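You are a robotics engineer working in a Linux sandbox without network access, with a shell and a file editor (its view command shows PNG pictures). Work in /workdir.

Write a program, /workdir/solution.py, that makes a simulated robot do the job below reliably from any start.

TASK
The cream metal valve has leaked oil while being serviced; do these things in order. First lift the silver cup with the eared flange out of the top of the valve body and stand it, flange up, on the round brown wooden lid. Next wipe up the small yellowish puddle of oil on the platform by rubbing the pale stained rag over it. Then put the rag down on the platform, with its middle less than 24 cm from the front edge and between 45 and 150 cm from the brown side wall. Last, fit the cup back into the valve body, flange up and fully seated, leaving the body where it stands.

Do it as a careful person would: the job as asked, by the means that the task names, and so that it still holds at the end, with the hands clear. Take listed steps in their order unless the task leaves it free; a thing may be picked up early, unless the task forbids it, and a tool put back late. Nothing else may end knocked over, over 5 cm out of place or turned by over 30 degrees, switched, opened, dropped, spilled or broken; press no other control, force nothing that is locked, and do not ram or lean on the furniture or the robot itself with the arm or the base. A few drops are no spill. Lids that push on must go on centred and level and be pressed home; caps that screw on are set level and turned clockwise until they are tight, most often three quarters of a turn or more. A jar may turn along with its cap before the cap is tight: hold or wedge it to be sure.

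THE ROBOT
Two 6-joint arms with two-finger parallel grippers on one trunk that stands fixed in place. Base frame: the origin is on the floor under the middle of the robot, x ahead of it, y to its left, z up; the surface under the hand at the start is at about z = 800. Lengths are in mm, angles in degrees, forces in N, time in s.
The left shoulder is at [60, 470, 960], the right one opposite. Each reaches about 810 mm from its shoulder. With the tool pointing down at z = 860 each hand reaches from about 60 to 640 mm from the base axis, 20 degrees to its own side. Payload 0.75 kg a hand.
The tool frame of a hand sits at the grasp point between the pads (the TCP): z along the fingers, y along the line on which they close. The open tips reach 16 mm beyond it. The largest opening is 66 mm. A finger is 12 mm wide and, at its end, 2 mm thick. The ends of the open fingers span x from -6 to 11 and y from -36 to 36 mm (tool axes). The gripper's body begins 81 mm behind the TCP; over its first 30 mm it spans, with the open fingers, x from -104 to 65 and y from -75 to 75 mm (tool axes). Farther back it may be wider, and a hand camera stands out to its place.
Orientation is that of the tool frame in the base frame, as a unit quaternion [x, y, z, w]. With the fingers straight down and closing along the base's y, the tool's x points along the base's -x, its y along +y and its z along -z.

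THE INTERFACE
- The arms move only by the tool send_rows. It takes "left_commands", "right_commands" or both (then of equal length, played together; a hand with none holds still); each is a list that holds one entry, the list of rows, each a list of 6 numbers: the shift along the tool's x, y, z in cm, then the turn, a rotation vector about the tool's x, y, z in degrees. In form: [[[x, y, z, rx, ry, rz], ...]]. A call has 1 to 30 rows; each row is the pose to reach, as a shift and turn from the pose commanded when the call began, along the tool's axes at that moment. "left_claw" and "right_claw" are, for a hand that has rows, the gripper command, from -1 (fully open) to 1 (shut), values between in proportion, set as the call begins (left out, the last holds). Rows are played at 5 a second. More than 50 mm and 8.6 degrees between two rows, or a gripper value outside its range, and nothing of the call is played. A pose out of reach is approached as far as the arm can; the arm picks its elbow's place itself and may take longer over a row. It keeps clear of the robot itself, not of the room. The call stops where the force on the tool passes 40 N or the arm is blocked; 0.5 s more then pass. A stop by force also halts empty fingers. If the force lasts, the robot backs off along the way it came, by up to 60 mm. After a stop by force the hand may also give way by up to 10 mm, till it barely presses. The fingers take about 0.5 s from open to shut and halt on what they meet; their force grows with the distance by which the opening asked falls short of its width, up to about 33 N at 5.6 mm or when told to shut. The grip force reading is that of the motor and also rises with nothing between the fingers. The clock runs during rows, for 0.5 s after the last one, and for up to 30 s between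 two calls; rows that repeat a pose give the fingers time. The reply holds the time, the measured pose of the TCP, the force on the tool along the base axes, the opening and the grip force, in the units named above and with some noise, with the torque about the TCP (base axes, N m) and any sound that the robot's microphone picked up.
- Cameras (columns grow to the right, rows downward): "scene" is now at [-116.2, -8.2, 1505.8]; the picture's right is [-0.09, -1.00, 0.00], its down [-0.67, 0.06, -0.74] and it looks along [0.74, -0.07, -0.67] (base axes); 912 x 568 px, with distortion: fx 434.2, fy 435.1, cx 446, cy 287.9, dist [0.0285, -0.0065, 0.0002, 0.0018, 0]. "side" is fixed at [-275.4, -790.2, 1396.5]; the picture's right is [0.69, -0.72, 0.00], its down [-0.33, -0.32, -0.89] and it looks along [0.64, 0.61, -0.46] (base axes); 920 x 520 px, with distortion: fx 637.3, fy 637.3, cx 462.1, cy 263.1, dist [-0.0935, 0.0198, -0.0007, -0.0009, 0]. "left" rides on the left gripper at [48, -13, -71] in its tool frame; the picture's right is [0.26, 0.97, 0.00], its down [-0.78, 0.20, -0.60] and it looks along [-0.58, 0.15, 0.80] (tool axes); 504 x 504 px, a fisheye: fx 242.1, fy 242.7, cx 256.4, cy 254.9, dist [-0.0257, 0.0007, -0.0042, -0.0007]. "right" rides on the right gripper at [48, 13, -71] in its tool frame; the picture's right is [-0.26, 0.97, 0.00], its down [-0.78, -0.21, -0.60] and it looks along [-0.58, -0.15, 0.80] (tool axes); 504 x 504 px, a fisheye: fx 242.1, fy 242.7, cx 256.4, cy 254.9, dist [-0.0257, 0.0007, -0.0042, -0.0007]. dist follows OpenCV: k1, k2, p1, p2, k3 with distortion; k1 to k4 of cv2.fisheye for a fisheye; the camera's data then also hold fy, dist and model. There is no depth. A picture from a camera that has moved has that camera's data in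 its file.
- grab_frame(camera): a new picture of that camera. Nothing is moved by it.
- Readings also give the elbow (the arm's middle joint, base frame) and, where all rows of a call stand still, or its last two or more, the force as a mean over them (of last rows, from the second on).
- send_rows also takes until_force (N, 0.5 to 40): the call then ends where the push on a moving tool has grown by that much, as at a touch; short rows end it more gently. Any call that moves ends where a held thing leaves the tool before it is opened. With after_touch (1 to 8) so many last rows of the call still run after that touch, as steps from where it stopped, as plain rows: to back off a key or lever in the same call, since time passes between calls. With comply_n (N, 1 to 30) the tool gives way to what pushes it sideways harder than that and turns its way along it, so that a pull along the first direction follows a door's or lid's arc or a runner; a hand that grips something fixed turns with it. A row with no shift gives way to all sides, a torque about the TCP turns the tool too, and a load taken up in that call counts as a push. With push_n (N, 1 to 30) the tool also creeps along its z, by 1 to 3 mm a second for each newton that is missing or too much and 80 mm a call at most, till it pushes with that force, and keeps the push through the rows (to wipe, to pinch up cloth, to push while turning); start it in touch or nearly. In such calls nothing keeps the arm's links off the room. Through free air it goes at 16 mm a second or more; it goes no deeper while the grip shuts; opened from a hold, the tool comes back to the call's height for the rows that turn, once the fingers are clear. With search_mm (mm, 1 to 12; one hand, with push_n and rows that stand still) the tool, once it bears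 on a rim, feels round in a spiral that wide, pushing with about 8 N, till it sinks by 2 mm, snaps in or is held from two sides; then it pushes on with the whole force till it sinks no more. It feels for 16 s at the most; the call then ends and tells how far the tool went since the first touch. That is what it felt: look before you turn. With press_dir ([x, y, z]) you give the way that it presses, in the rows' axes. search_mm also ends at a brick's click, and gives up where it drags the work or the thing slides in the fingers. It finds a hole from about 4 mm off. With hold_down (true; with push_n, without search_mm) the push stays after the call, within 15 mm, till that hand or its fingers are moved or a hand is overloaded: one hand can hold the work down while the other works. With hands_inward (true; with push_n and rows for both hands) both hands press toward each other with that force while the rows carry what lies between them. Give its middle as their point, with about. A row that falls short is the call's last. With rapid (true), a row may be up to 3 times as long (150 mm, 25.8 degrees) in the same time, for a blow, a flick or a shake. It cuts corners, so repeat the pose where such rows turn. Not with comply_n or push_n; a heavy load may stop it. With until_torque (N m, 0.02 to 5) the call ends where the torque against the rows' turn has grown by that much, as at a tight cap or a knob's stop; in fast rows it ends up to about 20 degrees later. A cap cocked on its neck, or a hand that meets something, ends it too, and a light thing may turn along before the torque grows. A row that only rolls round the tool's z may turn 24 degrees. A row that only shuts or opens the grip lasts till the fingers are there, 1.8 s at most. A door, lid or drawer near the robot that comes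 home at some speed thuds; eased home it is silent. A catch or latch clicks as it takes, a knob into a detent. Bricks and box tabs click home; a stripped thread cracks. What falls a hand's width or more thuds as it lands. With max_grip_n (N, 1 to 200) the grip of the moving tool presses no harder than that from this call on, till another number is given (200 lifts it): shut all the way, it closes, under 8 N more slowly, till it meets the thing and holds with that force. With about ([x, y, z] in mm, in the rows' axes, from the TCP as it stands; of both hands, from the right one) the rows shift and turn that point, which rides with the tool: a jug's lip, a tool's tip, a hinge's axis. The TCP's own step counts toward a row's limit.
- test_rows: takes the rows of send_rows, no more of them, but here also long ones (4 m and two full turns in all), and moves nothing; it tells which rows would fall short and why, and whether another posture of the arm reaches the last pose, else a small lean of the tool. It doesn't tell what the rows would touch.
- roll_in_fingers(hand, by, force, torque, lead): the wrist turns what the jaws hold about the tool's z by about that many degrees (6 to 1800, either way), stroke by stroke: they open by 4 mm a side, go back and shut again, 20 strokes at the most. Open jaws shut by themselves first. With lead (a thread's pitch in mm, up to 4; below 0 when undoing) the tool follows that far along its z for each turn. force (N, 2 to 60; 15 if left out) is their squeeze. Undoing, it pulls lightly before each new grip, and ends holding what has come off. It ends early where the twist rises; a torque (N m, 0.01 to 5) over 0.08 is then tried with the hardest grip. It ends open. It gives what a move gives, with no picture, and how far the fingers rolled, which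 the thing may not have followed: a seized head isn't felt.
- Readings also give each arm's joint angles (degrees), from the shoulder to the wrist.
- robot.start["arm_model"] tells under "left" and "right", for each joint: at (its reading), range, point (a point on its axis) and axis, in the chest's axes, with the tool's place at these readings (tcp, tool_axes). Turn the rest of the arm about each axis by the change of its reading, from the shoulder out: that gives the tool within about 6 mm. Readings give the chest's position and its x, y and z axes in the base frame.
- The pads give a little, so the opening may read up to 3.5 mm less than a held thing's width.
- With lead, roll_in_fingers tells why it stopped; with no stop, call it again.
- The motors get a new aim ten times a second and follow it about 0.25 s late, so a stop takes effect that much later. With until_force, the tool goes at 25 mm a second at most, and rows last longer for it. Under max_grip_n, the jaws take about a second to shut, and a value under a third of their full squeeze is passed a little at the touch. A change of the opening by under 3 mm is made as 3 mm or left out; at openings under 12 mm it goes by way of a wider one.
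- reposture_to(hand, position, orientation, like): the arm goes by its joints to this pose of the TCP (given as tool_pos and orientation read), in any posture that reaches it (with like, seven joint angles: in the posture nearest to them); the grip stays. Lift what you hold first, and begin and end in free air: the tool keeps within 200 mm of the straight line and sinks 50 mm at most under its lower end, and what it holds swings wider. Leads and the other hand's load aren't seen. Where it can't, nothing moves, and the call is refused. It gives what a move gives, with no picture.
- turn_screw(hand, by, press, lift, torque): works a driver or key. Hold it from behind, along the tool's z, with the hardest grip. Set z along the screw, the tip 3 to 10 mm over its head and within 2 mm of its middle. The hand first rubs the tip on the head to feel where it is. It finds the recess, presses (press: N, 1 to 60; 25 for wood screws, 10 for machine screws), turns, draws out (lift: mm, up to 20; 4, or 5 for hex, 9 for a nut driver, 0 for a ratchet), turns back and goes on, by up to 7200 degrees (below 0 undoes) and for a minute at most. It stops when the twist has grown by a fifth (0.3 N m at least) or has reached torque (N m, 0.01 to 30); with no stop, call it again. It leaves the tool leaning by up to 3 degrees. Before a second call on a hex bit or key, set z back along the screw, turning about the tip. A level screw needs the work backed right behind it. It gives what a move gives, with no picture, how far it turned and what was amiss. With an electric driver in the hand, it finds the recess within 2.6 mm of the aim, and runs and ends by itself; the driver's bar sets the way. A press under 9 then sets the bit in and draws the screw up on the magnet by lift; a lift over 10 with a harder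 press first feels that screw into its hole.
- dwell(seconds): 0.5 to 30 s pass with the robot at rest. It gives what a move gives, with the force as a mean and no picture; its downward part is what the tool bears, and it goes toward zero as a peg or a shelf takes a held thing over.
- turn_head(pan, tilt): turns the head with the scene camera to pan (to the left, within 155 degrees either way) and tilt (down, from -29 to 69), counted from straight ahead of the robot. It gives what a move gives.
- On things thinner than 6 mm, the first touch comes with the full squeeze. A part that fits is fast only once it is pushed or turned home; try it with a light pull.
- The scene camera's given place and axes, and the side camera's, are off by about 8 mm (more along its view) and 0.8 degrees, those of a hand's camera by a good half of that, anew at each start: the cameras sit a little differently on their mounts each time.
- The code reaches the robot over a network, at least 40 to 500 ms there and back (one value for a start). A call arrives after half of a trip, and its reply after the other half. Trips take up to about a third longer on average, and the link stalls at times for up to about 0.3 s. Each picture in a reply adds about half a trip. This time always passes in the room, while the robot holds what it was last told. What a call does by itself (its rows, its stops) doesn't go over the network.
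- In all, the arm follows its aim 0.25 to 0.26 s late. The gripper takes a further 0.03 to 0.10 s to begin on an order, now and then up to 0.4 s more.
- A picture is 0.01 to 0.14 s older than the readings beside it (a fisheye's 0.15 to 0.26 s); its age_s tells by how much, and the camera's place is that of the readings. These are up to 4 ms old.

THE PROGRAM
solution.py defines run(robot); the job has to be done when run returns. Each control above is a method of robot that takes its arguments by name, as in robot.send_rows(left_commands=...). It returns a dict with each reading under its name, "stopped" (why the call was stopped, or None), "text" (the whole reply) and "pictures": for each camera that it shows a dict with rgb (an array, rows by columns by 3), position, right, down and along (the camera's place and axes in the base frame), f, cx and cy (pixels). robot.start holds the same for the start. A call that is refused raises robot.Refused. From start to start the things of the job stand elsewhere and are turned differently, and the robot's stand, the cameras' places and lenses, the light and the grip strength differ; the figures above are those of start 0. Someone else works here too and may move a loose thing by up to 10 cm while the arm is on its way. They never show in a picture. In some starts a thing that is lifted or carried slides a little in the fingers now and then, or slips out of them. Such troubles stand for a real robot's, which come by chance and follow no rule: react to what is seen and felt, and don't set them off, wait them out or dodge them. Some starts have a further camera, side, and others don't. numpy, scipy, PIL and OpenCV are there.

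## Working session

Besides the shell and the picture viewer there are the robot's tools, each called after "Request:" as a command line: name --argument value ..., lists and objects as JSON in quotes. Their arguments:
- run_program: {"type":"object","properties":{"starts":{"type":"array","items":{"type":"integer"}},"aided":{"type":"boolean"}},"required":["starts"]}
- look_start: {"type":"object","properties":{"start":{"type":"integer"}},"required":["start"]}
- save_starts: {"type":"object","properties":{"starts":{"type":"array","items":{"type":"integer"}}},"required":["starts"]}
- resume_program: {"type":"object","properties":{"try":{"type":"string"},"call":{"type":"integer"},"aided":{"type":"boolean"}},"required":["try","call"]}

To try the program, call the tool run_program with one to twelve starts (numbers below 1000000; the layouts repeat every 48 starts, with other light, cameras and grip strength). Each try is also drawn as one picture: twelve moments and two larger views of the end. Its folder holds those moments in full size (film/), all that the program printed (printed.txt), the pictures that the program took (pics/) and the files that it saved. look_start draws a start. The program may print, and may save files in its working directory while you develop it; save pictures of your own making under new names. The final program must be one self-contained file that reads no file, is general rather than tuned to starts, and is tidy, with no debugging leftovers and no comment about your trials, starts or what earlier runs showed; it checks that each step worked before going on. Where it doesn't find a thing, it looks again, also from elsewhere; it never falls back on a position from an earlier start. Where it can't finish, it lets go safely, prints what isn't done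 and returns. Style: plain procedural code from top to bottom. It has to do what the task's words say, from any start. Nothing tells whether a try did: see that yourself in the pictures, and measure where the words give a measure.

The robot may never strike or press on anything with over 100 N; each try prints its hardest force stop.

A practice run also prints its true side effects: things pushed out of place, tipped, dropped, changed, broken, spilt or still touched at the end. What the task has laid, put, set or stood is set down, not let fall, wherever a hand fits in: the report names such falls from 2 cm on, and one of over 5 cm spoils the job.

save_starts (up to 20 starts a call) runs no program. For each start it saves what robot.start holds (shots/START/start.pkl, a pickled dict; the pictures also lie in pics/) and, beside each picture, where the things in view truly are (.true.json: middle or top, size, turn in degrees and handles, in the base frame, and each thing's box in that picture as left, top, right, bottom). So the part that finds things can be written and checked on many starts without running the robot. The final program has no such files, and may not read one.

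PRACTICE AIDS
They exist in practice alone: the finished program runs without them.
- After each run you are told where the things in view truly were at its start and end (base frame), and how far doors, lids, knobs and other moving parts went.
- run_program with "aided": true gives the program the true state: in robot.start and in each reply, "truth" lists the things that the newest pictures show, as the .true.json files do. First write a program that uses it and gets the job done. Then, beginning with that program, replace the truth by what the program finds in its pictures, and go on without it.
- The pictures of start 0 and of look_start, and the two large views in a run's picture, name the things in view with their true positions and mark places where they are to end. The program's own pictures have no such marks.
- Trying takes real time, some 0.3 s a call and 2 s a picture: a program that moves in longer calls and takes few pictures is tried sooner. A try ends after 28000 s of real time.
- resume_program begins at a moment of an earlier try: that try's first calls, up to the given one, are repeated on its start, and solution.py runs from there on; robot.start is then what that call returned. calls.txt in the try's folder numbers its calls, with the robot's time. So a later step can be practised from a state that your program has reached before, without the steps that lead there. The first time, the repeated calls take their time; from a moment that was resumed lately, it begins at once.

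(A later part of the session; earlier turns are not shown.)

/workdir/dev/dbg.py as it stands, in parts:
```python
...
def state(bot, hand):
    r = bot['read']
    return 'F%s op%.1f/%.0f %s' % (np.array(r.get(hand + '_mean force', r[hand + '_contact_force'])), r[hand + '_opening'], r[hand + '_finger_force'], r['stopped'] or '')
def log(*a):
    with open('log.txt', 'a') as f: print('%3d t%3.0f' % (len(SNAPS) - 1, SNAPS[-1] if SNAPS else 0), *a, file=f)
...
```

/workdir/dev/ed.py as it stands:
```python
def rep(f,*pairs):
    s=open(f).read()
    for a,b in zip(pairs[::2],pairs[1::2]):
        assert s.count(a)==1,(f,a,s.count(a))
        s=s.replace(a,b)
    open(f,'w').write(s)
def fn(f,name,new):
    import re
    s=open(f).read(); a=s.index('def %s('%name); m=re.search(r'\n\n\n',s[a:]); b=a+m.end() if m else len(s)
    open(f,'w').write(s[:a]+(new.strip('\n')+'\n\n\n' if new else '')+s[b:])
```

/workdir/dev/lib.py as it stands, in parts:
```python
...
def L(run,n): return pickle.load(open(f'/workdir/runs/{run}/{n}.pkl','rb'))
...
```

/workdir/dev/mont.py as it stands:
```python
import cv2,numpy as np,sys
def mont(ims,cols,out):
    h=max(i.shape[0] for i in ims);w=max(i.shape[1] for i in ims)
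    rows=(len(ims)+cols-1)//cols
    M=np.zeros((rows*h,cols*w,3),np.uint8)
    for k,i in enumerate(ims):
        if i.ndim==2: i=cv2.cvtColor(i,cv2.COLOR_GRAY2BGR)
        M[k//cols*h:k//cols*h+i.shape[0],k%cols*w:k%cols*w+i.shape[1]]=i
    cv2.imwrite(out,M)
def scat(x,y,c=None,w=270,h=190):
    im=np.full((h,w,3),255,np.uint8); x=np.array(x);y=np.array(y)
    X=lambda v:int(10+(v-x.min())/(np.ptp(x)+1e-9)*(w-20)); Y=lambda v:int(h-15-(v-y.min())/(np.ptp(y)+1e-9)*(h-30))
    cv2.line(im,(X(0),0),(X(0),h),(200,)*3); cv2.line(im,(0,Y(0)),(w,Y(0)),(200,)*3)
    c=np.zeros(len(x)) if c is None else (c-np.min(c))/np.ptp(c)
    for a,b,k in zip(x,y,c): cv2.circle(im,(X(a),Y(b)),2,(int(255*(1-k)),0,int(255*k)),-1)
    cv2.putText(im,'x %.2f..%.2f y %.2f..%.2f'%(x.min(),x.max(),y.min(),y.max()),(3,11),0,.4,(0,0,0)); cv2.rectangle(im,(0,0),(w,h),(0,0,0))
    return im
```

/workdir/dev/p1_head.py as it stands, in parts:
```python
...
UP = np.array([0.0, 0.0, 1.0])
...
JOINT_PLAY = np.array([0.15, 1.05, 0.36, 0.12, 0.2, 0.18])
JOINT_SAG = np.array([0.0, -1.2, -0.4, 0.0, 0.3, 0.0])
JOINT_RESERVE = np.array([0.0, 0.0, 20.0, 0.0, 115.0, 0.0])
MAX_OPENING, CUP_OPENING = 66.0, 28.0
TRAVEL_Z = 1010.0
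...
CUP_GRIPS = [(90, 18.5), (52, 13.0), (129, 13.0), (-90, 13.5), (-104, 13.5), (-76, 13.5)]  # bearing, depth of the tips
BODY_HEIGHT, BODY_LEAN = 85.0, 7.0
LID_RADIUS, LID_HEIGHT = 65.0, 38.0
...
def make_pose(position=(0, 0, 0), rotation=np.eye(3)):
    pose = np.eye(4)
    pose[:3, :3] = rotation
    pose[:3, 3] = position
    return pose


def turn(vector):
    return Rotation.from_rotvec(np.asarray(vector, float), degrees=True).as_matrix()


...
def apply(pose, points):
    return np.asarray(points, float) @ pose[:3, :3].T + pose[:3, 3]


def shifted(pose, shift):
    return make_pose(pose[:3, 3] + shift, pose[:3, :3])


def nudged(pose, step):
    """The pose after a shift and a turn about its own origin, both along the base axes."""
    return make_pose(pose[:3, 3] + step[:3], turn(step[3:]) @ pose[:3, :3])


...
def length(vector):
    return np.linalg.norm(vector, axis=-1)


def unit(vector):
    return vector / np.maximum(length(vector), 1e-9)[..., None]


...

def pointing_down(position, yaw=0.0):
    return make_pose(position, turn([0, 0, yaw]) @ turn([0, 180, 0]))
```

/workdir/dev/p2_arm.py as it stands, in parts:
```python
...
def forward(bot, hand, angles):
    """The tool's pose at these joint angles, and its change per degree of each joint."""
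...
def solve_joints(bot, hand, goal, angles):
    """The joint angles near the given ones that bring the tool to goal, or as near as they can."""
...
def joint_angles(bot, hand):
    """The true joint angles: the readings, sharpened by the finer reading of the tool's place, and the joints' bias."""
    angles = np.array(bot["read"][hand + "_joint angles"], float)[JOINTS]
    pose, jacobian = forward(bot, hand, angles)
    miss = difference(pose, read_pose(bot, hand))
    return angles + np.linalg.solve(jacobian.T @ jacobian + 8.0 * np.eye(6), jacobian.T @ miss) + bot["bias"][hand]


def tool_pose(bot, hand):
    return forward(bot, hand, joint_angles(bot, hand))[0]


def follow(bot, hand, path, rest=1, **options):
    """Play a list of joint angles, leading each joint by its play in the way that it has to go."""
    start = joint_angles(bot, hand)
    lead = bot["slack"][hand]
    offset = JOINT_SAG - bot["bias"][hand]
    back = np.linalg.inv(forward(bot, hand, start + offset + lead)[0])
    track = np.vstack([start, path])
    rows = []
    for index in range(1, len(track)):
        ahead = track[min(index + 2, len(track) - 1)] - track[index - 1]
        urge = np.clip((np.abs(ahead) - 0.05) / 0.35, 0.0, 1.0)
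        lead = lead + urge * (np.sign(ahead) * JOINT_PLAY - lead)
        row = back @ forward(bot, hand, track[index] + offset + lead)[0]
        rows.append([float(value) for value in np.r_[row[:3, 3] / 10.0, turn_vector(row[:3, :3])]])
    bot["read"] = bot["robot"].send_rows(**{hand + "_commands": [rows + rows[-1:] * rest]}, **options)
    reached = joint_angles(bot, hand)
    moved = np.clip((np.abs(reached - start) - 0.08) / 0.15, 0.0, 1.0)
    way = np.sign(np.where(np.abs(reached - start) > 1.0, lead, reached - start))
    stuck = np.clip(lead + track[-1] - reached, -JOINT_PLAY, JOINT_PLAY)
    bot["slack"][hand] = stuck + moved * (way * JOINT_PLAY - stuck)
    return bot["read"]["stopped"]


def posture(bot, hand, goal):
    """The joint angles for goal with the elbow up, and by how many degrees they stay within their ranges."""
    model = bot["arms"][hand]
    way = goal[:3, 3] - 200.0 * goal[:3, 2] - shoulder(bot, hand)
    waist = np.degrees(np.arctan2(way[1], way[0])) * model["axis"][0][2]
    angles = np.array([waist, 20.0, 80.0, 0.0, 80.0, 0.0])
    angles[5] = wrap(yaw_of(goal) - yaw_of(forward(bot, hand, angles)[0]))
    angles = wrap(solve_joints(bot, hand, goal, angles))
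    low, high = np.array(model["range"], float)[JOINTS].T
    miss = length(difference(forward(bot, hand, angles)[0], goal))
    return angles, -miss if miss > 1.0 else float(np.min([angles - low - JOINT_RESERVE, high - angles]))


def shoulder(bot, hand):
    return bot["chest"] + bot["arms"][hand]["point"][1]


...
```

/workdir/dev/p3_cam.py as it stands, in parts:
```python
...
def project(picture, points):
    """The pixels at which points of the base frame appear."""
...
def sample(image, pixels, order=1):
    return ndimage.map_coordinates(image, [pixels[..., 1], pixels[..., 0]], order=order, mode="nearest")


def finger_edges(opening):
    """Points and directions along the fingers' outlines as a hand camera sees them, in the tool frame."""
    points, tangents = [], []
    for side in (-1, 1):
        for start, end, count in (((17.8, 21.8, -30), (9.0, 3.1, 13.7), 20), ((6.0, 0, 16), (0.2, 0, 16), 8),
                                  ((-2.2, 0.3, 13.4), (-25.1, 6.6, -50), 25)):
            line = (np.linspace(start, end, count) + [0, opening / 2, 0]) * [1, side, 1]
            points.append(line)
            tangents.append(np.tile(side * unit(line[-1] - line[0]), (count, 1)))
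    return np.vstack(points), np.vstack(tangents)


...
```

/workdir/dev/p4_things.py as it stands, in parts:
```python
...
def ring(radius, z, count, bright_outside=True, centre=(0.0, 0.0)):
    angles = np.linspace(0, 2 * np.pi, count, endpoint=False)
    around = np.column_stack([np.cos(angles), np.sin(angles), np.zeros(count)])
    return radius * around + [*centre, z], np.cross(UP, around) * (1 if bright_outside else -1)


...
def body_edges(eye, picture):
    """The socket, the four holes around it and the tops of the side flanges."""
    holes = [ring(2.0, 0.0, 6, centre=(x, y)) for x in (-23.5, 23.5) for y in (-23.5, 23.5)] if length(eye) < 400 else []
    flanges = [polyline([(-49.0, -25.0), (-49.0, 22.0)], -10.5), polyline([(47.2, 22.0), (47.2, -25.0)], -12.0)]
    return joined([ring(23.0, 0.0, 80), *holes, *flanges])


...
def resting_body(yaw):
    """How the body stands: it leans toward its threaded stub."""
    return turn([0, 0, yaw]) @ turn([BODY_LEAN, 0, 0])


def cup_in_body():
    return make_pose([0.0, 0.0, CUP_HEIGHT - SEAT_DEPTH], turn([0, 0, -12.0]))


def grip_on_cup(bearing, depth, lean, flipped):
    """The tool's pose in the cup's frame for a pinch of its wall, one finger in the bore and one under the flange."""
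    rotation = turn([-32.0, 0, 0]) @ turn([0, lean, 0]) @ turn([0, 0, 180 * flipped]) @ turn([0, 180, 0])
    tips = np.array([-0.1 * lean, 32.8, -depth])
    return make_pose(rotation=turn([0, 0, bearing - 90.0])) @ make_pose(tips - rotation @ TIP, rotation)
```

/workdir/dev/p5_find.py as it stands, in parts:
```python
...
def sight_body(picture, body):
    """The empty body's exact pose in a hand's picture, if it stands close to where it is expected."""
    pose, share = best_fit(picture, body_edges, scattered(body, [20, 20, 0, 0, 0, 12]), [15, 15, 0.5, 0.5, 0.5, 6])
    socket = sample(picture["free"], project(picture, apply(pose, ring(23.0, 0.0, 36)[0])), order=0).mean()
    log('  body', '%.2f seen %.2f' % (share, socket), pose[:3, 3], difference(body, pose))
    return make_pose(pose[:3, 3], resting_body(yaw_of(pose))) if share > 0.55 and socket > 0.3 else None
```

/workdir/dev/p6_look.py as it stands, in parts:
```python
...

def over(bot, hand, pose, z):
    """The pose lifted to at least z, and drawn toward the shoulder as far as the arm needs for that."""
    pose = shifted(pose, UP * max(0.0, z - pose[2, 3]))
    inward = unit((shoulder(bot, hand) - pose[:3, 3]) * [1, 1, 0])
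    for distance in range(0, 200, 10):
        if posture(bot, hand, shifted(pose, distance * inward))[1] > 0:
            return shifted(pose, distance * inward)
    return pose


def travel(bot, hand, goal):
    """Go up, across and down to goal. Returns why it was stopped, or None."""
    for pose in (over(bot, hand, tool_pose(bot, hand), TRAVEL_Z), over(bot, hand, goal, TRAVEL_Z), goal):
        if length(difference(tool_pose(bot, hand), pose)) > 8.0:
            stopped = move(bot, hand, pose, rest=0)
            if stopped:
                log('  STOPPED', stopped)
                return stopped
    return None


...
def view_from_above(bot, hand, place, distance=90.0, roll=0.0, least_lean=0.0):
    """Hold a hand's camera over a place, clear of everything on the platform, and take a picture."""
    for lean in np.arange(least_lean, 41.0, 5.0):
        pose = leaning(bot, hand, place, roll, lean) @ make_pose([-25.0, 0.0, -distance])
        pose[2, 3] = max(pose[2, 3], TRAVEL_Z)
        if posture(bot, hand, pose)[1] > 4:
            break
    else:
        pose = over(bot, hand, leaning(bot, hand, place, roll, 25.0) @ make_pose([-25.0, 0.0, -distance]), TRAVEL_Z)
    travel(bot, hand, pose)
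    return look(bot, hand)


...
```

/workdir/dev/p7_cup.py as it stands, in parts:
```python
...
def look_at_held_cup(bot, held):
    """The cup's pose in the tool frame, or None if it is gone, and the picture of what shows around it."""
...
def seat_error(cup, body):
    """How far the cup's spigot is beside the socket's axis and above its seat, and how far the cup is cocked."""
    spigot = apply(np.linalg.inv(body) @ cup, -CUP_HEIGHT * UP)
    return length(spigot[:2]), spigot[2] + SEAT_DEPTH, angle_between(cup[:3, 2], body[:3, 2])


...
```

View /tmp/a.png

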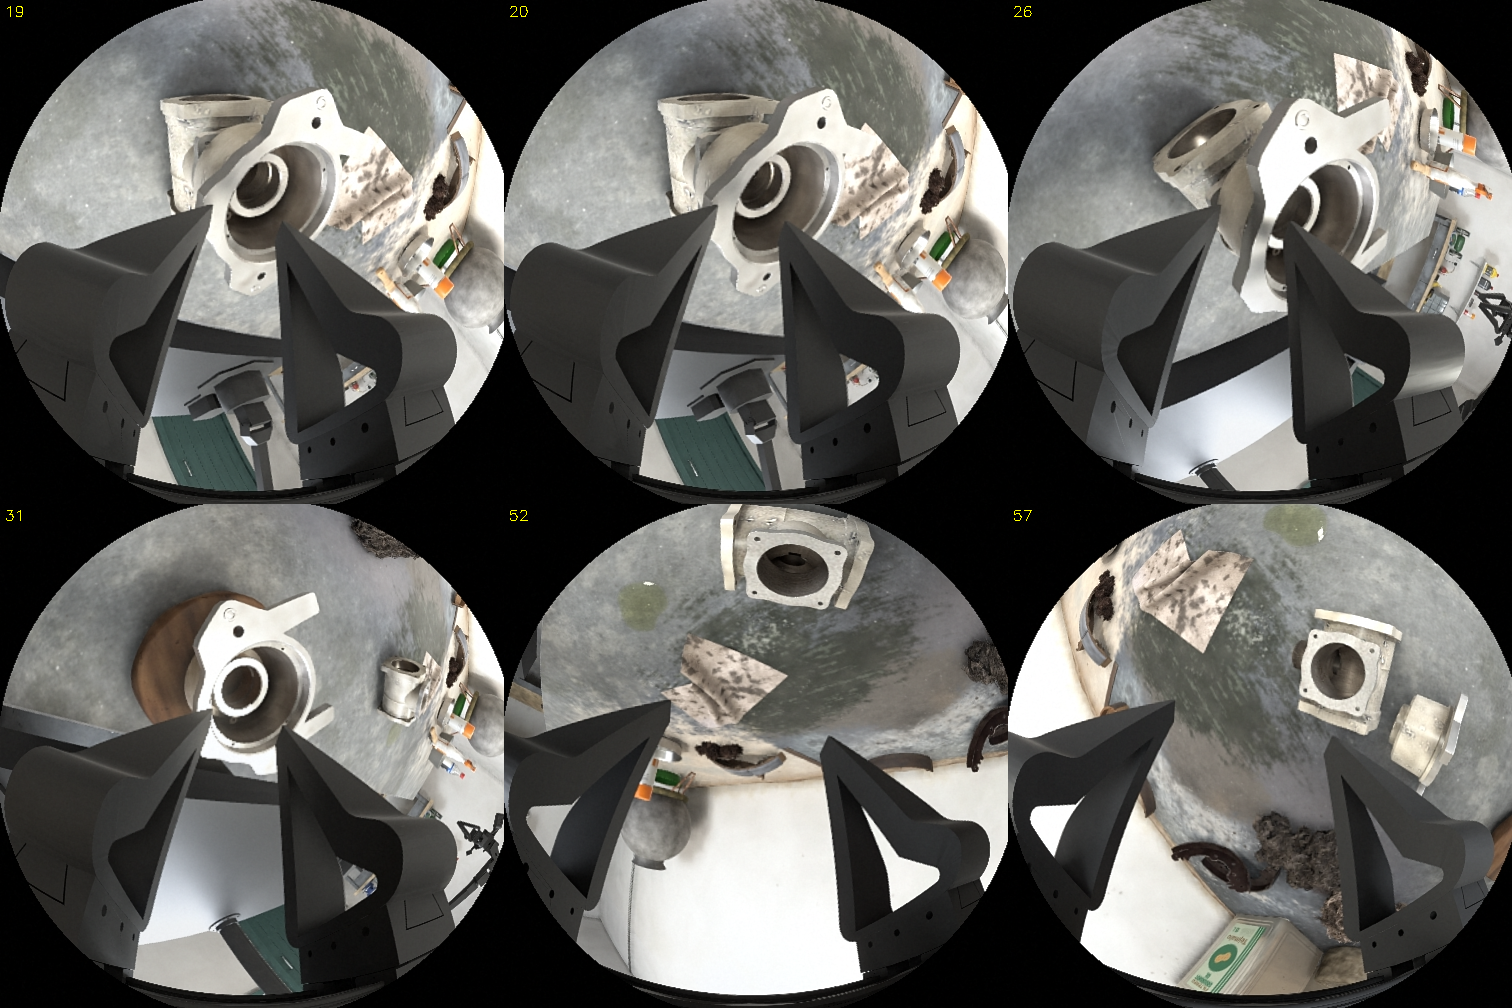

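```bash
cd /workdir/dev; mkdir -p bak; cp p*.py bak/; python3 - <<'E'
from ed import *
rep('p1_head.py','''JOINT_RESERVE = np.array([0.0, 0.0, 20.0, 0.0, 115.0, 0.0])
''','',
'''

def pointing_down(position, yaw=0.0):
    return make_pose(position, turn([0, 0, yaw]) @ turn([0, 180, 0]))
''','',
'''def nudged(pose, step):''','''def backed(tool, distance):
    return shifted(tool, -distance * tool[:3, 2])


def nudged(pose, step):''')
rep('p2_arm.py','''    bot["slack"][hand] = stuck + moved * (way * JOINT_PLAY - stuck)
''','''    bot["slack"][hand] = stuck + moved * (way * JOINT_PLAY - stuck)
    if bot["read"]["stopped"]:
        bot["slack"][hand] = np.clip(-JOINT_SAG, -JOINT_PLAY, JOINT_PLAY)
        log('  STOPPED', reached, bot["read"][hand + "_contact_force"], bot["read"]["stopped"])
''',
'''    """The joint angles for goal with the elbow up, and by how many degrees they stay within their ranges."""''',
'''    """The joint angles for goal with the elbow up, and their margin to the ranges' ends, a straight elbow or wrist."""''',
'''    return angles, -miss if miss > 1.0 else float(np.min([angles - low - JOINT_RESERVE, high - angles]))''',
'''    margin = min(*(angles - low), *(high - angles), 0.45 * (angles[2] - 22.0), angles[4] - 10.0)
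    return angles, -miss if miss > 1.0 else float(margin)''')
fn('p2_arm.py','move','''
def straight_path(bot, hand, goal, speed):
    """The joint angles, row by row, that take the tool to goal in a straight line with a soft start and end."""
    start, first = tool_pose(bot, hand), joint_angles(bot, hand)
    swing, shift = posture(bot, hand, goal)[0] - first, goal[:3, 3] - start[:3, 3]
    count = int(np.ceil(max(2.0, 5.0 * length(shift) / speed, (abs(swing[0]) + length(swing[3:])) / 4.5)))
    shares = np.arange(1, count + 1) / count
    path = []
    for share in shares - 0.5 * np.sin(2 * np.pi * shares) / (2 * np.pi):
        angles = first + swing * share
        pose = make_pose(start[:3, 3] + shift * share, forward(bot, hand, angles)[0][:3, :3])
        path.append(solve_joints(bot, hand, pose, angles))
    return path


def move(bot, hand, goal, speed=150.0, rest=1):
    """Go to goal. Returns why it was stopped, or None.

    With the elbow nearly straight, the joints' friction alone can read as a force that stops the arm; then it goes on.
    """
    for _ in range(3):
        path, stopped = straight_path(bot, hand, goal, speed), None
        while path and not stopped:
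            stopped, path = follow(bot, hand, path[:27], rest if len(path) <= 27 else 0), path[27:]
        if not stopped or joint_angles(bot, hand)[2] > 70.0:
            break
        speed = min(speed, 40.0)
    return stopped
''')
fn('p6_look.py','over','''
def over(bot, hand, pose, z):
    """The pose lifted to at least z, and drawn toward the shoulder as far as the arm needs for that."""
    pose = shifted(pose, UP * max(0.0, z - pose[2, 3]))
    inward = unit((shoulder(bot, hand) - pose[:3, 3]) * [1, 1, 0])
    for distance in range(0, 300, 10):
        if posture(bot, hand, shifted(pose, distance * inward))[0][2] > 52.0:
            return shifted(pose, distance * inward)
    return pose
''')
rep('p6_look.py',"                log('  STOPPED', stopped)\n",'',"if posture(bot, hand, pose)[1] > 4:","if posture(bot, hand, pose)[1] > 13:")
rep('p3_cam.py','''def finger_edges(opening):''','''def share_in_view(picture, points):
    return sample(picture["free"], project(picture, points), order=0).mean()


def finger_edges(opening):''')
rep('p5_find.py','''sample(picture["free"], project(picture, apply(pose, ring(23.0, 0.0, 36)[0])), order=0).mean()''','''share_in_view(picture, apply(pose, ring(SOCKET_RADIUS, 0.0, 36)[0]))''','socket > 0.3','socket > 0.15')
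rep('p4_things.py','ring(23.0, 0.0, 80)','ring(SOCKET_RADIUS, 0.0, 80)')
rep('p1_head.py','BODY_HEIGHT, BODY_LEAN = 85.0, 7.0','BODY_HEIGHT, BODY_LEAN, SOCKET_RADIUS = 85.0, 7.0, 23.0')
E
cat > pre.py <<'E'
import pickle,sys,numpy as np
d=pickle.load(open('/workdir/runs/%s/s%03d.pkl'%(sys.argv[1],int(sys.argv[2])),'rb'))
b={k:v for k,v in d['bot'].items() if k!='read'}
print('def resumed(robot):\n    bot = pickle.loads(%r)\n    bot.update(robot=robot, read=robot.dwell(seconds=0.5))\n    return bot, pickle.loads(%r)'%(pickle.dumps(b),pickle.dumps(d.get('things'))))
E
python3 pre.py 015_start8 65 > e9.py; cat >> e9.py <<'E'
def run(robot):
    bot, _ = resumed(robot)
    held = np.linalg.inv(grip_on_cup(-104, 13.5, 10, 0))
    body = make_pose([428, -136, 884], resting_body(-85))
    held, picture = look_at_held_cup(bot, held)
    rng = np.random.default_rng(0)
    for k in range(8):
        goal = body @ cup_in_body(); axis = goal[:3, 2]
        hover = over(bot, 'left', shifted(goal, 70 * axis + [*rng.uniform(-30, 30, 2), 0]) @ np.linalg.inv(held), 0)
        move(bot, 'left', hover, 80)
        held, picture = look_at_held_cup(bot, held)
        b = sight_body(picture, body)
        body = body if b is None else b
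        goal = body @ cup_in_body()
        for h, sp in ((40, 80), (28, 30), (20, 20), (14, 15), (-1, 15)):
            move(bot, 'left', shifted(goal, h * axis) @ np.linalg.inv(held), sp)
            e = apply(tool_pose(bot, 'left') @ held, -56 * UP) - apply(goal, (h - 56) * UP)
            log('   h', h, e, state(bot, 'left'), bot['slack']['left'])
        move(bot, 'left', shifted(goal, 30 * axis) @ np.linalg.inv(held), 25)
        log('   up', apply(tool_pose(bot, 'left') @ held, -56 * UP) - apply(goal, (30 - 56) * UP))
E
./mk e9.py
```

```text
(no output)
```

Request:
resume_program --try "015_start8" --call 302 --aided true

```text
start 8: the program ran to its end; ended at 784 s after 75 calls; force stops 0; side effects: valve cup is still touched; picture: runs/018_start8/film.png
truly, at the start (base frame, mm): flanged cup middle [422.0, -137.0, 905.0], turned -96.0 degrees; wooden lid middle [402.0, 240.0, 819.0], turned 42.0 degrees; wiping rag middle [579.0, -328.0, 806.0], its own corners [[458.0, -244.0, 801.0], [508.0, -422.0, 801.0], [663.0, -464.0, 801.0], [610.0, -190.0, 801.0]], 78% lying open; platform front strip top [340.0, -200.0, 800.0], turned -90.0 degrees; valve body seat top [430.0, -137.0, 877.0], turned -84.0 degrees; valve body middle [422.0, -137.0, 841.0], turned -84.0 degrees; pale cotton waste middle [616.0, 374.0, 825.0]; flake of brake lining middle [548.0, 295.0, 801.0], turned -82.0 degrees; stone mortar middle [719.0, 640.0, 859.0], turned -90.0 degrees
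truly, at the end (base frame, mm): flanged cup middle [415.0, -134.0, 918.0], turned -97.0 degrees; wooden lid middle [402.0, 240.0, 819.0], turned 42.0 degrees; wiping rag middle [579.0, -328.0, 806.0], its own corners [[458.0, -244.0, 801.0], [508.0, -422.0, 801.0], [663.0, -464.0, 801.0], [610.0, -190.0, 801.0]], 78% lying open; platform front strip top [340.0, -200.0, 800.0], turned -90.0 degrees; valve body seat top [427.0, -135.0, 877.0], turned -86.0 degrees; valve body middle [419.0, -135.0, 841.0], turned -86.0 degrees; wire brush middle [515.0, -650.0, 820.0], turned -86.0 degrees; oily cotton waste middle [639.0, 173.0, 819.0]; degreaser spray trigger middle [527.0, -816.0, 1025.0], turned to -0.0 degrees (shut 0.0, open 20.0)
truly, parts that move: degreaser spray trigger turns from 0 (shut) to 20 (open) degrees: -0 at the start, -0 to -0 on the way, -0 at the end
```

```bash
cd /workdir/runs; cut -c1-130 018_start8/log.txt
```

```text
  0 t655   held 0.77 8.7 [ 413.3 -136.9  994.2] [ 1.7  1.1 -1.   1.2  2.9  0.5]
  1 t660   held 0.80 8.7 [ 404.8 -115.1 1002. ] [ 0.5 -0.4 -0.3 -0.   0.2 -0.1]
  1 t660   body 0.85 seen 0.44 [ 428.2 -135.9  884. ] [ 0.2  0.1 -0.  -0.1 -0.1 -0.1]
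  1 t660    h 40 [-0.  -2.2  5. ] F[-11.   28.3  -6. ] op8.7/33  [-0.1  1.1 -0.4  0.1 -0.2 -0.2]
  1 t660    h 28 [0.6 0.7 1.8] F[ 1.5 -2.1  5. ] op8.7/33  [-0.1  1.1  0.4 -0.1 -0.2  0.2]
  1 t660    h 20 [ 0.1  0.5 -0.8] F[ 0.1 -5.2  5.4] op8.7/33  [-0.1  1.1  0.4 -0.1 -0.2  0.2]
  1 t660    h 14 [-0.6  0.7 -0.6] F[ 1.1 -5.2  4.9] op8.7/33  [-0.1  1.1  0.4 -0.1 -0.2  0.2]
  1 t660    h -1 [ 1.4 -3.3  9.1] F[-3.9  7.   7.8] op8.7/33  [-0.1  1.1  0.4 -0.1 -0.2  0.2]
  1 t660    up [ -1.4   3.5 -18.3]
  2 t676   held 0.79 8.7 [ 368.  -129.7 1001.7] [-0.2  0.  -0.4 -0.7 -0.5 -0. ]
  2 t676   body 0.00 seen 0.00 [ 428.2 -135.9  884. ] [0. 0. 0. 0. 0. 0.]
  2 t676    h 40 [ 2.2 -0.2  7.6] F[-11.4  26.7  -5.5] op8.7/32  [-0.1  1.1 -0.4  0.1 -0.2 -0.2]
  2 t676    h 28 [ 1.3 -0.  -1.6] F[-2.7 10.1  0.5] op8.7/33  [-0.1  1.1  0.4  0.1 -0.2  0.2]
  2 t676    h 20 [-0.1  0.6 -2.3] F[  4.8 -13.5   0.1] op8.7/33  [-0.1 -0.2  0.4 -0.1 -0.2  0.2]
  2 t676    h 14 [1.  0.7 1.6] F[  6.2 -18.2   2.1] op8.7/33  [-0.1 -0.2  0.4 -0.1 -0.2  0.2]
  2 t676    h -1 [ 2.4 -2.7  9.2] F[-2.4  1.5  7.3] op8.7/33  [-0.1  1.1  0.4 -0.1 -0.2  0.2]
  2 t676    up [ -2.9   1.1 -16.2]
  3 t692   held 0.82 8.7 [ 427.3 -103.4 1001.1] [-0.   0.3  0.5  0.2  0.8 -0.5]
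  3 t692   body 0.88 seen 0.75 [ 426.1 -134.7  884.1] [-2.1  1.1  0.1 -0.  -0.  -0.7]
  3 t692    h 40 [-2.2  0.8  6.6] F[-9.  28.5 -6. ] op8.7/33  [ 0.1  1.1 -0.4 -0.1  0.2  0.2]
  3 t692    h 28 [2.2 0.2 0.7] F[ 1.3 -4.6  5. ] op8.7/33  [-0.1  1.1  0.4 -0.1 -0.2  0.2]
  3 t692    h 20 [ 1.3  0.9 -0.6] F[-0.2  0.6  4.3] op8.7/33  [-0.1  1.   0.4 -0.1 -0.2  0.2]
  3 t692    h 14 [-0.1  0.2 -0.2] F[-0.2 -3.5  3.8] op8.7/33  [-0.   1.1  0.4 -0.1 -0.2  0.2]
  3 t692    h -1 [ 0.1 -3.8  9.1] F[-0.3 -3.9  8. ] op8.7/33  [-0.1  1.1  0.4 -0.1 -0.2  0.2]
  3 t692    up [ -1.2   3.9 -17.6]
  4 t708   held 0.80 8.7 [ 413.2 -113.8 1002.3] [-0.4 -0.3  0.2  0.2  0.1 -0.1]
  4 t708   body 0.89 seen 0.58 [ 425.6 -134.9  884. ] [-0.5 -0.1 -0.   0.  -0.   0.4]
  4 t708    h 40 [ 0.2 -1.9  6.9] F[-8.6 29.6 -6.1] op8.7/33  [ 0.1  1.1 -0.4 -0.1 -0.1  0.2]
  4 t708    h 28 [-0.6  1.   1.5] F[ 0.7 -5.8  4.9] op8.7/33  [-0.1  1.1  0.4 -0.1 -0.2  0.2]
  4 t708    h 20 [-0.4 -0.2 -0.5] F[ 0.3 -2.4  4.3] op8.7/33  [-0.1  1.1  0.4 -0.  -0.2  0.2]
  4 t708    h 14 [-0.2  0.  -0.3] F[ 2.  -2.1  4.3] op8.7/33  [-0.1  1.1  0.4 -0.1 -0.2  0.2]
  4 t708    h -1 [ 0.5 -0.1  1.7] F[ 1.  -5.9  5.6] op8.7/33  [-0.1  1.1  0.4 -0.1 -0.2  0.2]
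  4 t708    up [ 0.2  1.6 -9.9]
  5 t724   held 0.80 8.7 [ 413.1 -110.9 1002.7] [-0.   0.1 -0.2 -0.1  0.   0.1]
  5 t724   body 0.87 seen 0.56 [ 426.  -134.9  884. ] [ 0.4  0.  -0.   0.  -0.  -0.2]
  5 t724    h 40 [0.9 1.9 3.2] F[-8.9 27.1 -3.7] op8.7/33  [ 0.1  1.1 -0.4 -0.1 -0.2  0.2]
  5 t724    h 28 [-1.1  1.4 -1.8] F[-5.6 16.8 -0.6] op8.7/33  [-0.   1.1 -0.4 -0.1 -0.2 -0.1]
  5 t724    h 20 [-2.   0.7 -3.2] F[ 1.6 -7.6  4.6] op8.7/33  [-0.1  1.   0.4 -0.1 -0.2  0.2]
  5 t724    h 14 [ 0.7 -0.5 -0.4] F[ 2.3 -6.4  3.9] op8.7/33  [-0.1  1.   0.4 -0.1 -0.2  0.2]
  5 t724    h -1 [ 1.  -1.2  9.3] F[-2.4  4.   5.6] op8.7/33  [-0.1  1.1  0.4 -0.1 -0.2  0.2]
  5 t724    up [ -1.    0.9 -15.7]
  6 t739   held 0.79 8.7 [ 401.9 -113.5 1003.6] [-0.1  0.1  0.1 -0.1 -0.1  0. ]
  6 t739   body 0.89 seen 0.44 [ 425.7 -134.8  884. ] [-0.3  0.1 -0.  -0.  -0.   0.8]
  6 t739    h 40 [ 0.2 -0.4  4.1] F[-9.2 25.8 -4.3] op8.7/34  [-0.2  1.1 -0.4 -0.1  0.2  0.2]
  6 t739    h 28 [2.6 0.6 1.7] F[ 0.7 -3.7  4.8] op8.7/33  [-0.1  1.1  0.4 -0.1 -0.2  0.2]
  6 t739    h 20 [-1.8  0.2 -1.4] F[-2.2  3.5  1.7] op8.7/33  [-0.1  1.1  0.4  0.1 -0.2 -0.2]
  6 t739    h 14 [-1.3 -0.2 -1. ] F[ 1.4 -6.8  4.9] op8.7/33  [-0.1  1.1  0.4 -0.1 -0.2  0.2]
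  6 t739    h -1 [ 0.6 -3.1  9.3] F[-0.1 -2.2  8.4] op8.7/33  [-0.1  1.1  0.4 -0.1 -0.2  0.2]
  6 t739    up [ -0.5   2.8 -14.6]
  7 t755   held 0.80 8.7 [ 403.3 -112.3 1001.3] [ 0.3 -0.2 -0.2 -0.  -0.   0.1]
  7 t755   body 0.88 seen 0.47 [ 425.7 -134.8  884. ] [-0.  -0.1 -0.   0.  -0.  -0.1]
  7 t755    h 40 [0.6 0.  5. ] F[-10.8  28.8  -6.4] op8.7/33  [-0.1  1.1 -0.4  0.1  0.2 -0.2]
  7 t755    h 28 [ 0.5 -0.9  2.1] F[ 0.5 -5.2  5.4] op8.7/33  [-0.1  1.1  0.4 -0.1 -0.2  0.2]
  7 t755    h 20 [ 1.3  2.2 -2.7] F[-1.3  1.   2.1] op8.7/33  [-0.   1.1  0.4 -0.1 -0.2  0.2]
  7 t755    h 14 [ 0.  -0.1  0.8] F[-3.   3.6  2.4] op8.7/33  [-0.   1.1  0.4  0.1 -0.2  0.2]
  7 t755    h -1 [ 0.6 -0.1  1.5] F[ 0.9 -5.   5.1] op8.7/33  [-0.1  1.1  0.4 -0.1 -0.2  0.2]
  7 t755    up [-0.8  0.4 -8.9]
  8 t771   held 0.80 8.7 [ 401.4 -110.  1003.1] [-0.1  0.1 -0.1  0.1  0.1 -0.1]
  8 t771   body 0.86 seen 0.47 [ 424.8 -134.5  883.9] [-0.9  0.3 -0.1 -0.  -0.1 -0.4]
  8 t771    h 40 [0.6 0.7 5. ] F[-10.9  27.6  -6. ] op8.7/34  [-0.2  1.1 -0.4  0.1  0.2 -0.2]
  8 t771    h 28 [ 2.4 -0.4 -0. ] F[-2.7  7.   1. ] op8.7/33  [ 0.1  1.1  0.4 -0.1 -0.2  0.2]
  8 t771    h 20 [ 1.   0.1 -1.2] F[  7.  -18.5   1. ] op8.7/32  [ 0.1 -0.2  0.4 -0.1 -0.2  0.2]
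  8 t771    h 14 [-0.7  0.8 -0.8] F[  5.8 -16.4   2. ] op8.7/33  [ 0.  -0.   0.4 -0.  -0.2  0.2]
  8 t771    h -1 [-0.2 -2.9  9.4] F[ 0.5 -4.   8.2] op8.7/32  [-0.1  1.1  0.4 -0.1 -0.2  0.2]
  8 t771    up [ -1.7   2.  -16.9]
```

```bash
cd /workdir/dev; python3 pre.py 015_start8 65 > e9.py; cat >> e9.py <<'E'
def run(robot):
    bot, _ = resumed(robot)
    held = np.linalg.inv(grip_on_cup(-104, 13.5, 10, 0))
    body = make_pose([428, -136, 884], resting_body(-85))
    held, picture = look_at_held_cup(bot, held)
    rng = np.random.default_rng(0)
    data = []; dragged = 0
    def rec(kind):
        T = {t['name']: t for t in robot.grab_frame(camera='left')['truth']}
        data.append((kind, tool_pose(bot, 'left') @ held, body, T))
        pickle.dump(data, open('data.pkl', 'wb'))
    for k in range(22):
        goal = body @ cup_in_body(); axis = goal[:3, 2]
        hover = over(bot, 'left', shifted(goal, 60 * axis + [15, 15, 0]) @ np.linalg.inv(held), 0)
        move(bot, 'left', hover, 80)
        held, picture = look_at_held_cup(bot, held)
        b = sight_body(picture, body)
        body = body if b is None else b
        goal = shifted(body @ cup_in_body(), [*rng.uniform(-1.7, 1.7, 2), 0])
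        for h, sp in ((35, 80), (24, 30), (17, 20), (12, 15)):
            move(bot, 'left', shifted(goal, h * axis) @ np.linalg.inv(held), sp)
        rec('pre')
        move(bot, 'left', shifted(goal, 6.5 * axis) @ np.linalg.inv(held), 10)
        rec('touch')
        move(bot, 'left', shifted(goal, 1 * axis) @ np.linalg.inv(held), 10)
        rec('end')
        if seat_error(tool_pose(bot, 'left') @ held, body)[1] < 5 and k > 15:
            for a in np.arange(0, 540, 20):
                move(bot, 'left', shifted(goal, 2.5 * axis + 7 * np.array([np.cos(np.radians(a)), np.sin(np.radians(a)), 0])) @ np.linalg.inv(held), 10)
                rec('drag%d' % a)
            return
        move(bot, 'left', shifted(goal, 35 * axis) @ np.linalg.inv(held), 30)
E
./mk e9.py
```

```text
(no output)
```

Request:
resume_program --try "015_start8" --call 302 --aided true

```text
start 8: the program ran to its end; ended at 1038 s after 277 calls; force stops 0; side effects: valve cup is still touched; picture: runs/019_start8/film.png
truly, at the start (base frame, mm): flanged cup middle [422.0, -137.0, 905.0], turned -96.0 degrees; wooden lid middle [402.0, 240.0, 819.0], turned 42.0 degrees; wiping rag middle [579.0, -328.0, 806.0], its own corners [[458.0, -244.0, 801.0], [508.0, -422.0, 801.0], [663.0, -464.0, 801.0], [610.0, -190.0, 801.0]], 78% lying open; platform front strip top [340.0, -200.0, 800.0], turned -90.0 degrees; valve body seat top [430.0, -137.0, 877.0], turned -84.0 degrees; valve body middle [422.0, -137.0, 841.0], turned -84.0 degrees; pale cotton waste middle [616.0, 374.0, 825.0]; flake of brake lining middle [548.0, 295.0, 801.0], turned -82.0 degrees; stone mortar middle [719.0, 640.0, 859.0], turned -90.0 degrees
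truly, at the end (base frame, mm): flanged cup middle [405.0, -135.0, 936.0], turned -111.0 degrees; wooden lid middle [402.0, 240.0, 819.0], turned 42.0 degrees; wiping rag middle [579.0, -328.0, 806.0], its own corners [[458.0, -244.0, 801.0], [508.0, -422.0, 801.0], [663.0, -464.0, 801.0], [610.0, -190.0, 801.0]], 78% lying open; platform front strip top [340.0, -200.0, 800.0], turned -90.0 degrees; valve body seat top [421.0, -129.0, 877.0], turned -88.0 degrees; valve body middle [413.0, -129.0, 841.0], turned -88.0 degrees; wire brush middle [515.0, -650.0, 820.0], turned -86.0 degrees; oily cotton waste middle [639.0, 173.0, 819.0]; degreaser spray trigger middle [527.0, -816.0, 1025.0], turned to -0.0 degrees (shut 0.0, open 20.0)
truly, parts that move: degreaser spray trigger turns from 0 (shut) to 20 (open) degrees: -0 at the start, -0 to -0 on the way, -0 at the end
```

```bash
cd /workdir/dev; python3 - <<'E'
from lib import *
np.set_printoptions(precision=1)
for kind,cup,body,T in L('019_start8','data'):
    m=apply(np.linalg.inv(body)@cup,-56*UP)
    s=T.get('valve body seat'); t=None
    if s: t=body[:3,:3].T@(np.array(T['flanged cup']['centre'])-28*cup[:3,2]-s['top'])
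    print(kind,m,t,T['valve body']['centre'][2], end='\n' if kind[0] in 'ed' else ' | ')
E
```

```text
pre [-0.3 -0.7 -3.7] [-0.7 -3.   4.6] 841.0 | touch [1.1 0.9 1.8] [ 1.4 -2.4 10.6] 841.0 | end [ 2.4  1.7 -0.3] [ 1.8 -2.7  8.6] 841.0
pre [ 4.2 -1.6  7.7] [ 3.3 -5.  15.9] 841.0 | touch [2.1 0.3 0.8] [ 1.4 -2.6  8.6] 841.0 | end [ 4.3  1.2 -0.5] [ 3.7 -2.5  8.6] 841.0
pre [-2.5  1.   2.5] [-2.9 -3.2 10.7] 841.0 | touch [-0.2  0.6 -2.7] [-0.7 -4.   5.7] 841.0 | end [-0.7  2.  -7.2] [-1.6 -2.3  1.5] 841.0
pre [-0.3  0.5  2.9] [-0.7 -2.2 11.6] 841.0 | touch [-0.7  1.4 -1.4] [-1.4 -1.6  7.5] 841.0 | end [-1.5  1.2 -6. ] [-1.6 -2.1  2.5] 841.0
pre [-2.5  1.3  0.9] [-2.6 -2.3  9.6] 841.0 | touch [-2.4  1.3 -0.2] [-2.6 -2.4  8.6] 841.0 | end [-0.7  0.6 -8.3] [-0.5 -2.5  0.5] 841.0
pre [ 1.8 -0.1 -0.2] [ 2.4 -2.9  8.6] 841.0 | touch [ 1.6  0.8 -0.3] [ 1.4 -2.7  8.6] 841.0 | end [ 3.2  3.3 -0.6] [ 3.8 -1.6  8.5] 841.0
pre [1.5 1.  0.2] [ 1.4 -2.7  8.6] 841.0 | touch [-0.   1.4 -4.3] [-0.6 -2.   4.5] 841.0 | end [ 1.3  1.3 -6.5] [ 1.6 -2.5  2.5] 841.0
pre [ 0.7 -0.   0.6] [ 0.3 -3.6  9.7] 841.0 | touch [ 2.1  0.6 -0.4] [ 2.5 -2.7  8.6] 841.0 | end [ 3.6  1.9 -0.9] [ 3.8 -1.6  8.5] 841.0
pre [-0.5  1.7  1.9] [-0.5 -2.2 10.6] 841.0 | touch [-0.1  0.3 -1.5] [-0.6 -2.8  6.6] 841.0 | end [ 1.3  0.9 -4.7] [ 0.8 -2.3  3.5] 841.0
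pre [ 1.4 -2.2  1.5] [ 1.4 -4.7  9.8] 841.0 | touch [ 0.5 -1.5 -0.3] [ 0.4 -4.8  7.8] 841.0 | end [ 2.2  1.2 -1. ] [ 1.9 -2.6  7.6] 841.0
pre [ 1.1 -1.3  2.9] [ 0.1 -4.2 11.8] 841.0 | touch [ 2.9 -1.4 -0.6] [ 1.4 -4.5  8.8] 841.0 | end [ 3.4 -0.9 -0.8] [ 2.6 -4.6  8.9] 841.0
pre [-0.2  1.7  4.7] [-0.4 -1.9 13.5] 841.0 | touch [-0.6  1.3 -2.8] [-1.4 -2.9  5.6] 841.0 | end [-1.6  1.3 -8.4] [-1.7 -3.4  0.6] 841.0
pre [ 1.1 -0.9  2.9] [ 0.3 -5.3 10.9] 841.0 | touch [ 1.9  1.  -0.5] [ 1.7 -2.7  8.6] 841.0 | end [ 2.4  1.4 -0.8] [ 1.8 -2.6  7.6] 841.0
pre [-2.4  2.4  1.5] [-3.6 -1.1 10.4] 841.0 | touch [-2.6  2.7 -0.4] [-3.7 -2.3  7.6] 841.0 | end [-0.2  4.6 -2.3] [-1.3 -1.4  6.5] 842.0
pre [-0.2  1.   4.7] [-1.4 -3.1 12.7] 841.0 | touch [-1.7  1.7 -3.3] [-2.5 -1.8  5.5] 841.0 | end [ 0.3  0.5 -8.5] [-0.7 -4.4  0.8] 841.0
pre [0.1 1.3 5.5] [-0.6 -3.  13.7] 841.0 | touch [-0.7  0.7 -3.7] [-1.6 -3.9  4.7] 841.0 | end [ 1.6  2.5 -6.1] [ 0.6 -2.4  1.5] 842.0
pre [-2.  -0.5  0.9] [-2.9 -4.3  9.8] 841.0 | touch [-1.3  0.6 -0.1] [-1.5 -3.5  8.7] 841.0 | end [-0.2 -0.5 -6.3] [-0.5 -4.4  1.8] 841.0
drag0 [-0.9  5.2 -7.4] [-1.3 -2.5  0.5] 842.0
drag20 [-1.   3.8 -7.6] [-1.2 -1.5  0.4] 842.0
drag40 [-4.9  3.2 -8.1] [-2.5 -2.5 -0.5] 841.0
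drag60 [-8.1  3.  -8.2] [-2.7 -3.3  0.6] 841.0
drag80 [-9.2  2.  -8. ] [-2.5 -3.4  0.6] 841.0
drag100 [-9.4  1.8 -7.7] [-2.6 -4.3  1.7] 841.0
drag120 [-8.5 -3.1 -5.6] [-1.8 -5.3  1.9] 842.0
drag140 [-6.8 -5.3 -2.9] [-0.7 -5.2  3.9] 842.0
drag160 [  0.3 -10.3   1.5] [ 4.3 -9.6 10.5] 841.0
drag180 [ 0.5 -9.9 -0. ] [ 4.1 -9.9  8.5] 841.0
drag200 [ 2.2 -7.7  0.1] [ 6.4 -7.   8.1] 841.0
drag220 [ 4.6 -5.7 -0.1] [ 8.6 -5.2  7.9] 841.0
drag240 [ 6.1 -4.2 -0.1] [10.6 -4.1  8.8] 841.0
drag260 [ 8.5 -2.7 -0.3] [12.6 -2.3  8.6] 841.0
drag280 [ 9.9 -1.8 -0.3] [13.9 -2.3  8.6] 841.0
drag300 [ 6.1  1.2 -1.8] [12.8 -1.6  7.5] 842.0
drag320 [ -3.4   6.5 -29.5] [5.  2.9 9.9] 842.0
drag340 [ -2.1   4.9 -25.5] [ 7.1  3.9 10.8] 841.0
drag360 [ -4.    1.5 -24.7] [ 5.2  0.8 10.1] 841.0
drag380 [ -3.9   0.9 -17. ] [ 5.2 -0.1 18.3] 841.0
drag400 [-4.6  6.  -2.8] [ 3.9  5.1 31.8] 841.0
drag420 [-6.8  3.5 -5.8] [ 0.9  3.  29.1] 841.0
drag440 [-8.4  2.  -6.9] [-0.3  1.7 27.2] 841.0
drag460 [-11.6  -2.6  -7.1] [-2.2 -4.  27.9] 841.0
drag480 [-6.2 -4.2 -2.5] [ 2.2 -4.7 33. ] 841.0
drag500 [-3.7 -6.  -1.2] [ 4.3 -6.7 34.3] 841.0
drag520 [-3.9 -7.3 -1.7] [ 5.  -9.2 32.6] 841.0
```

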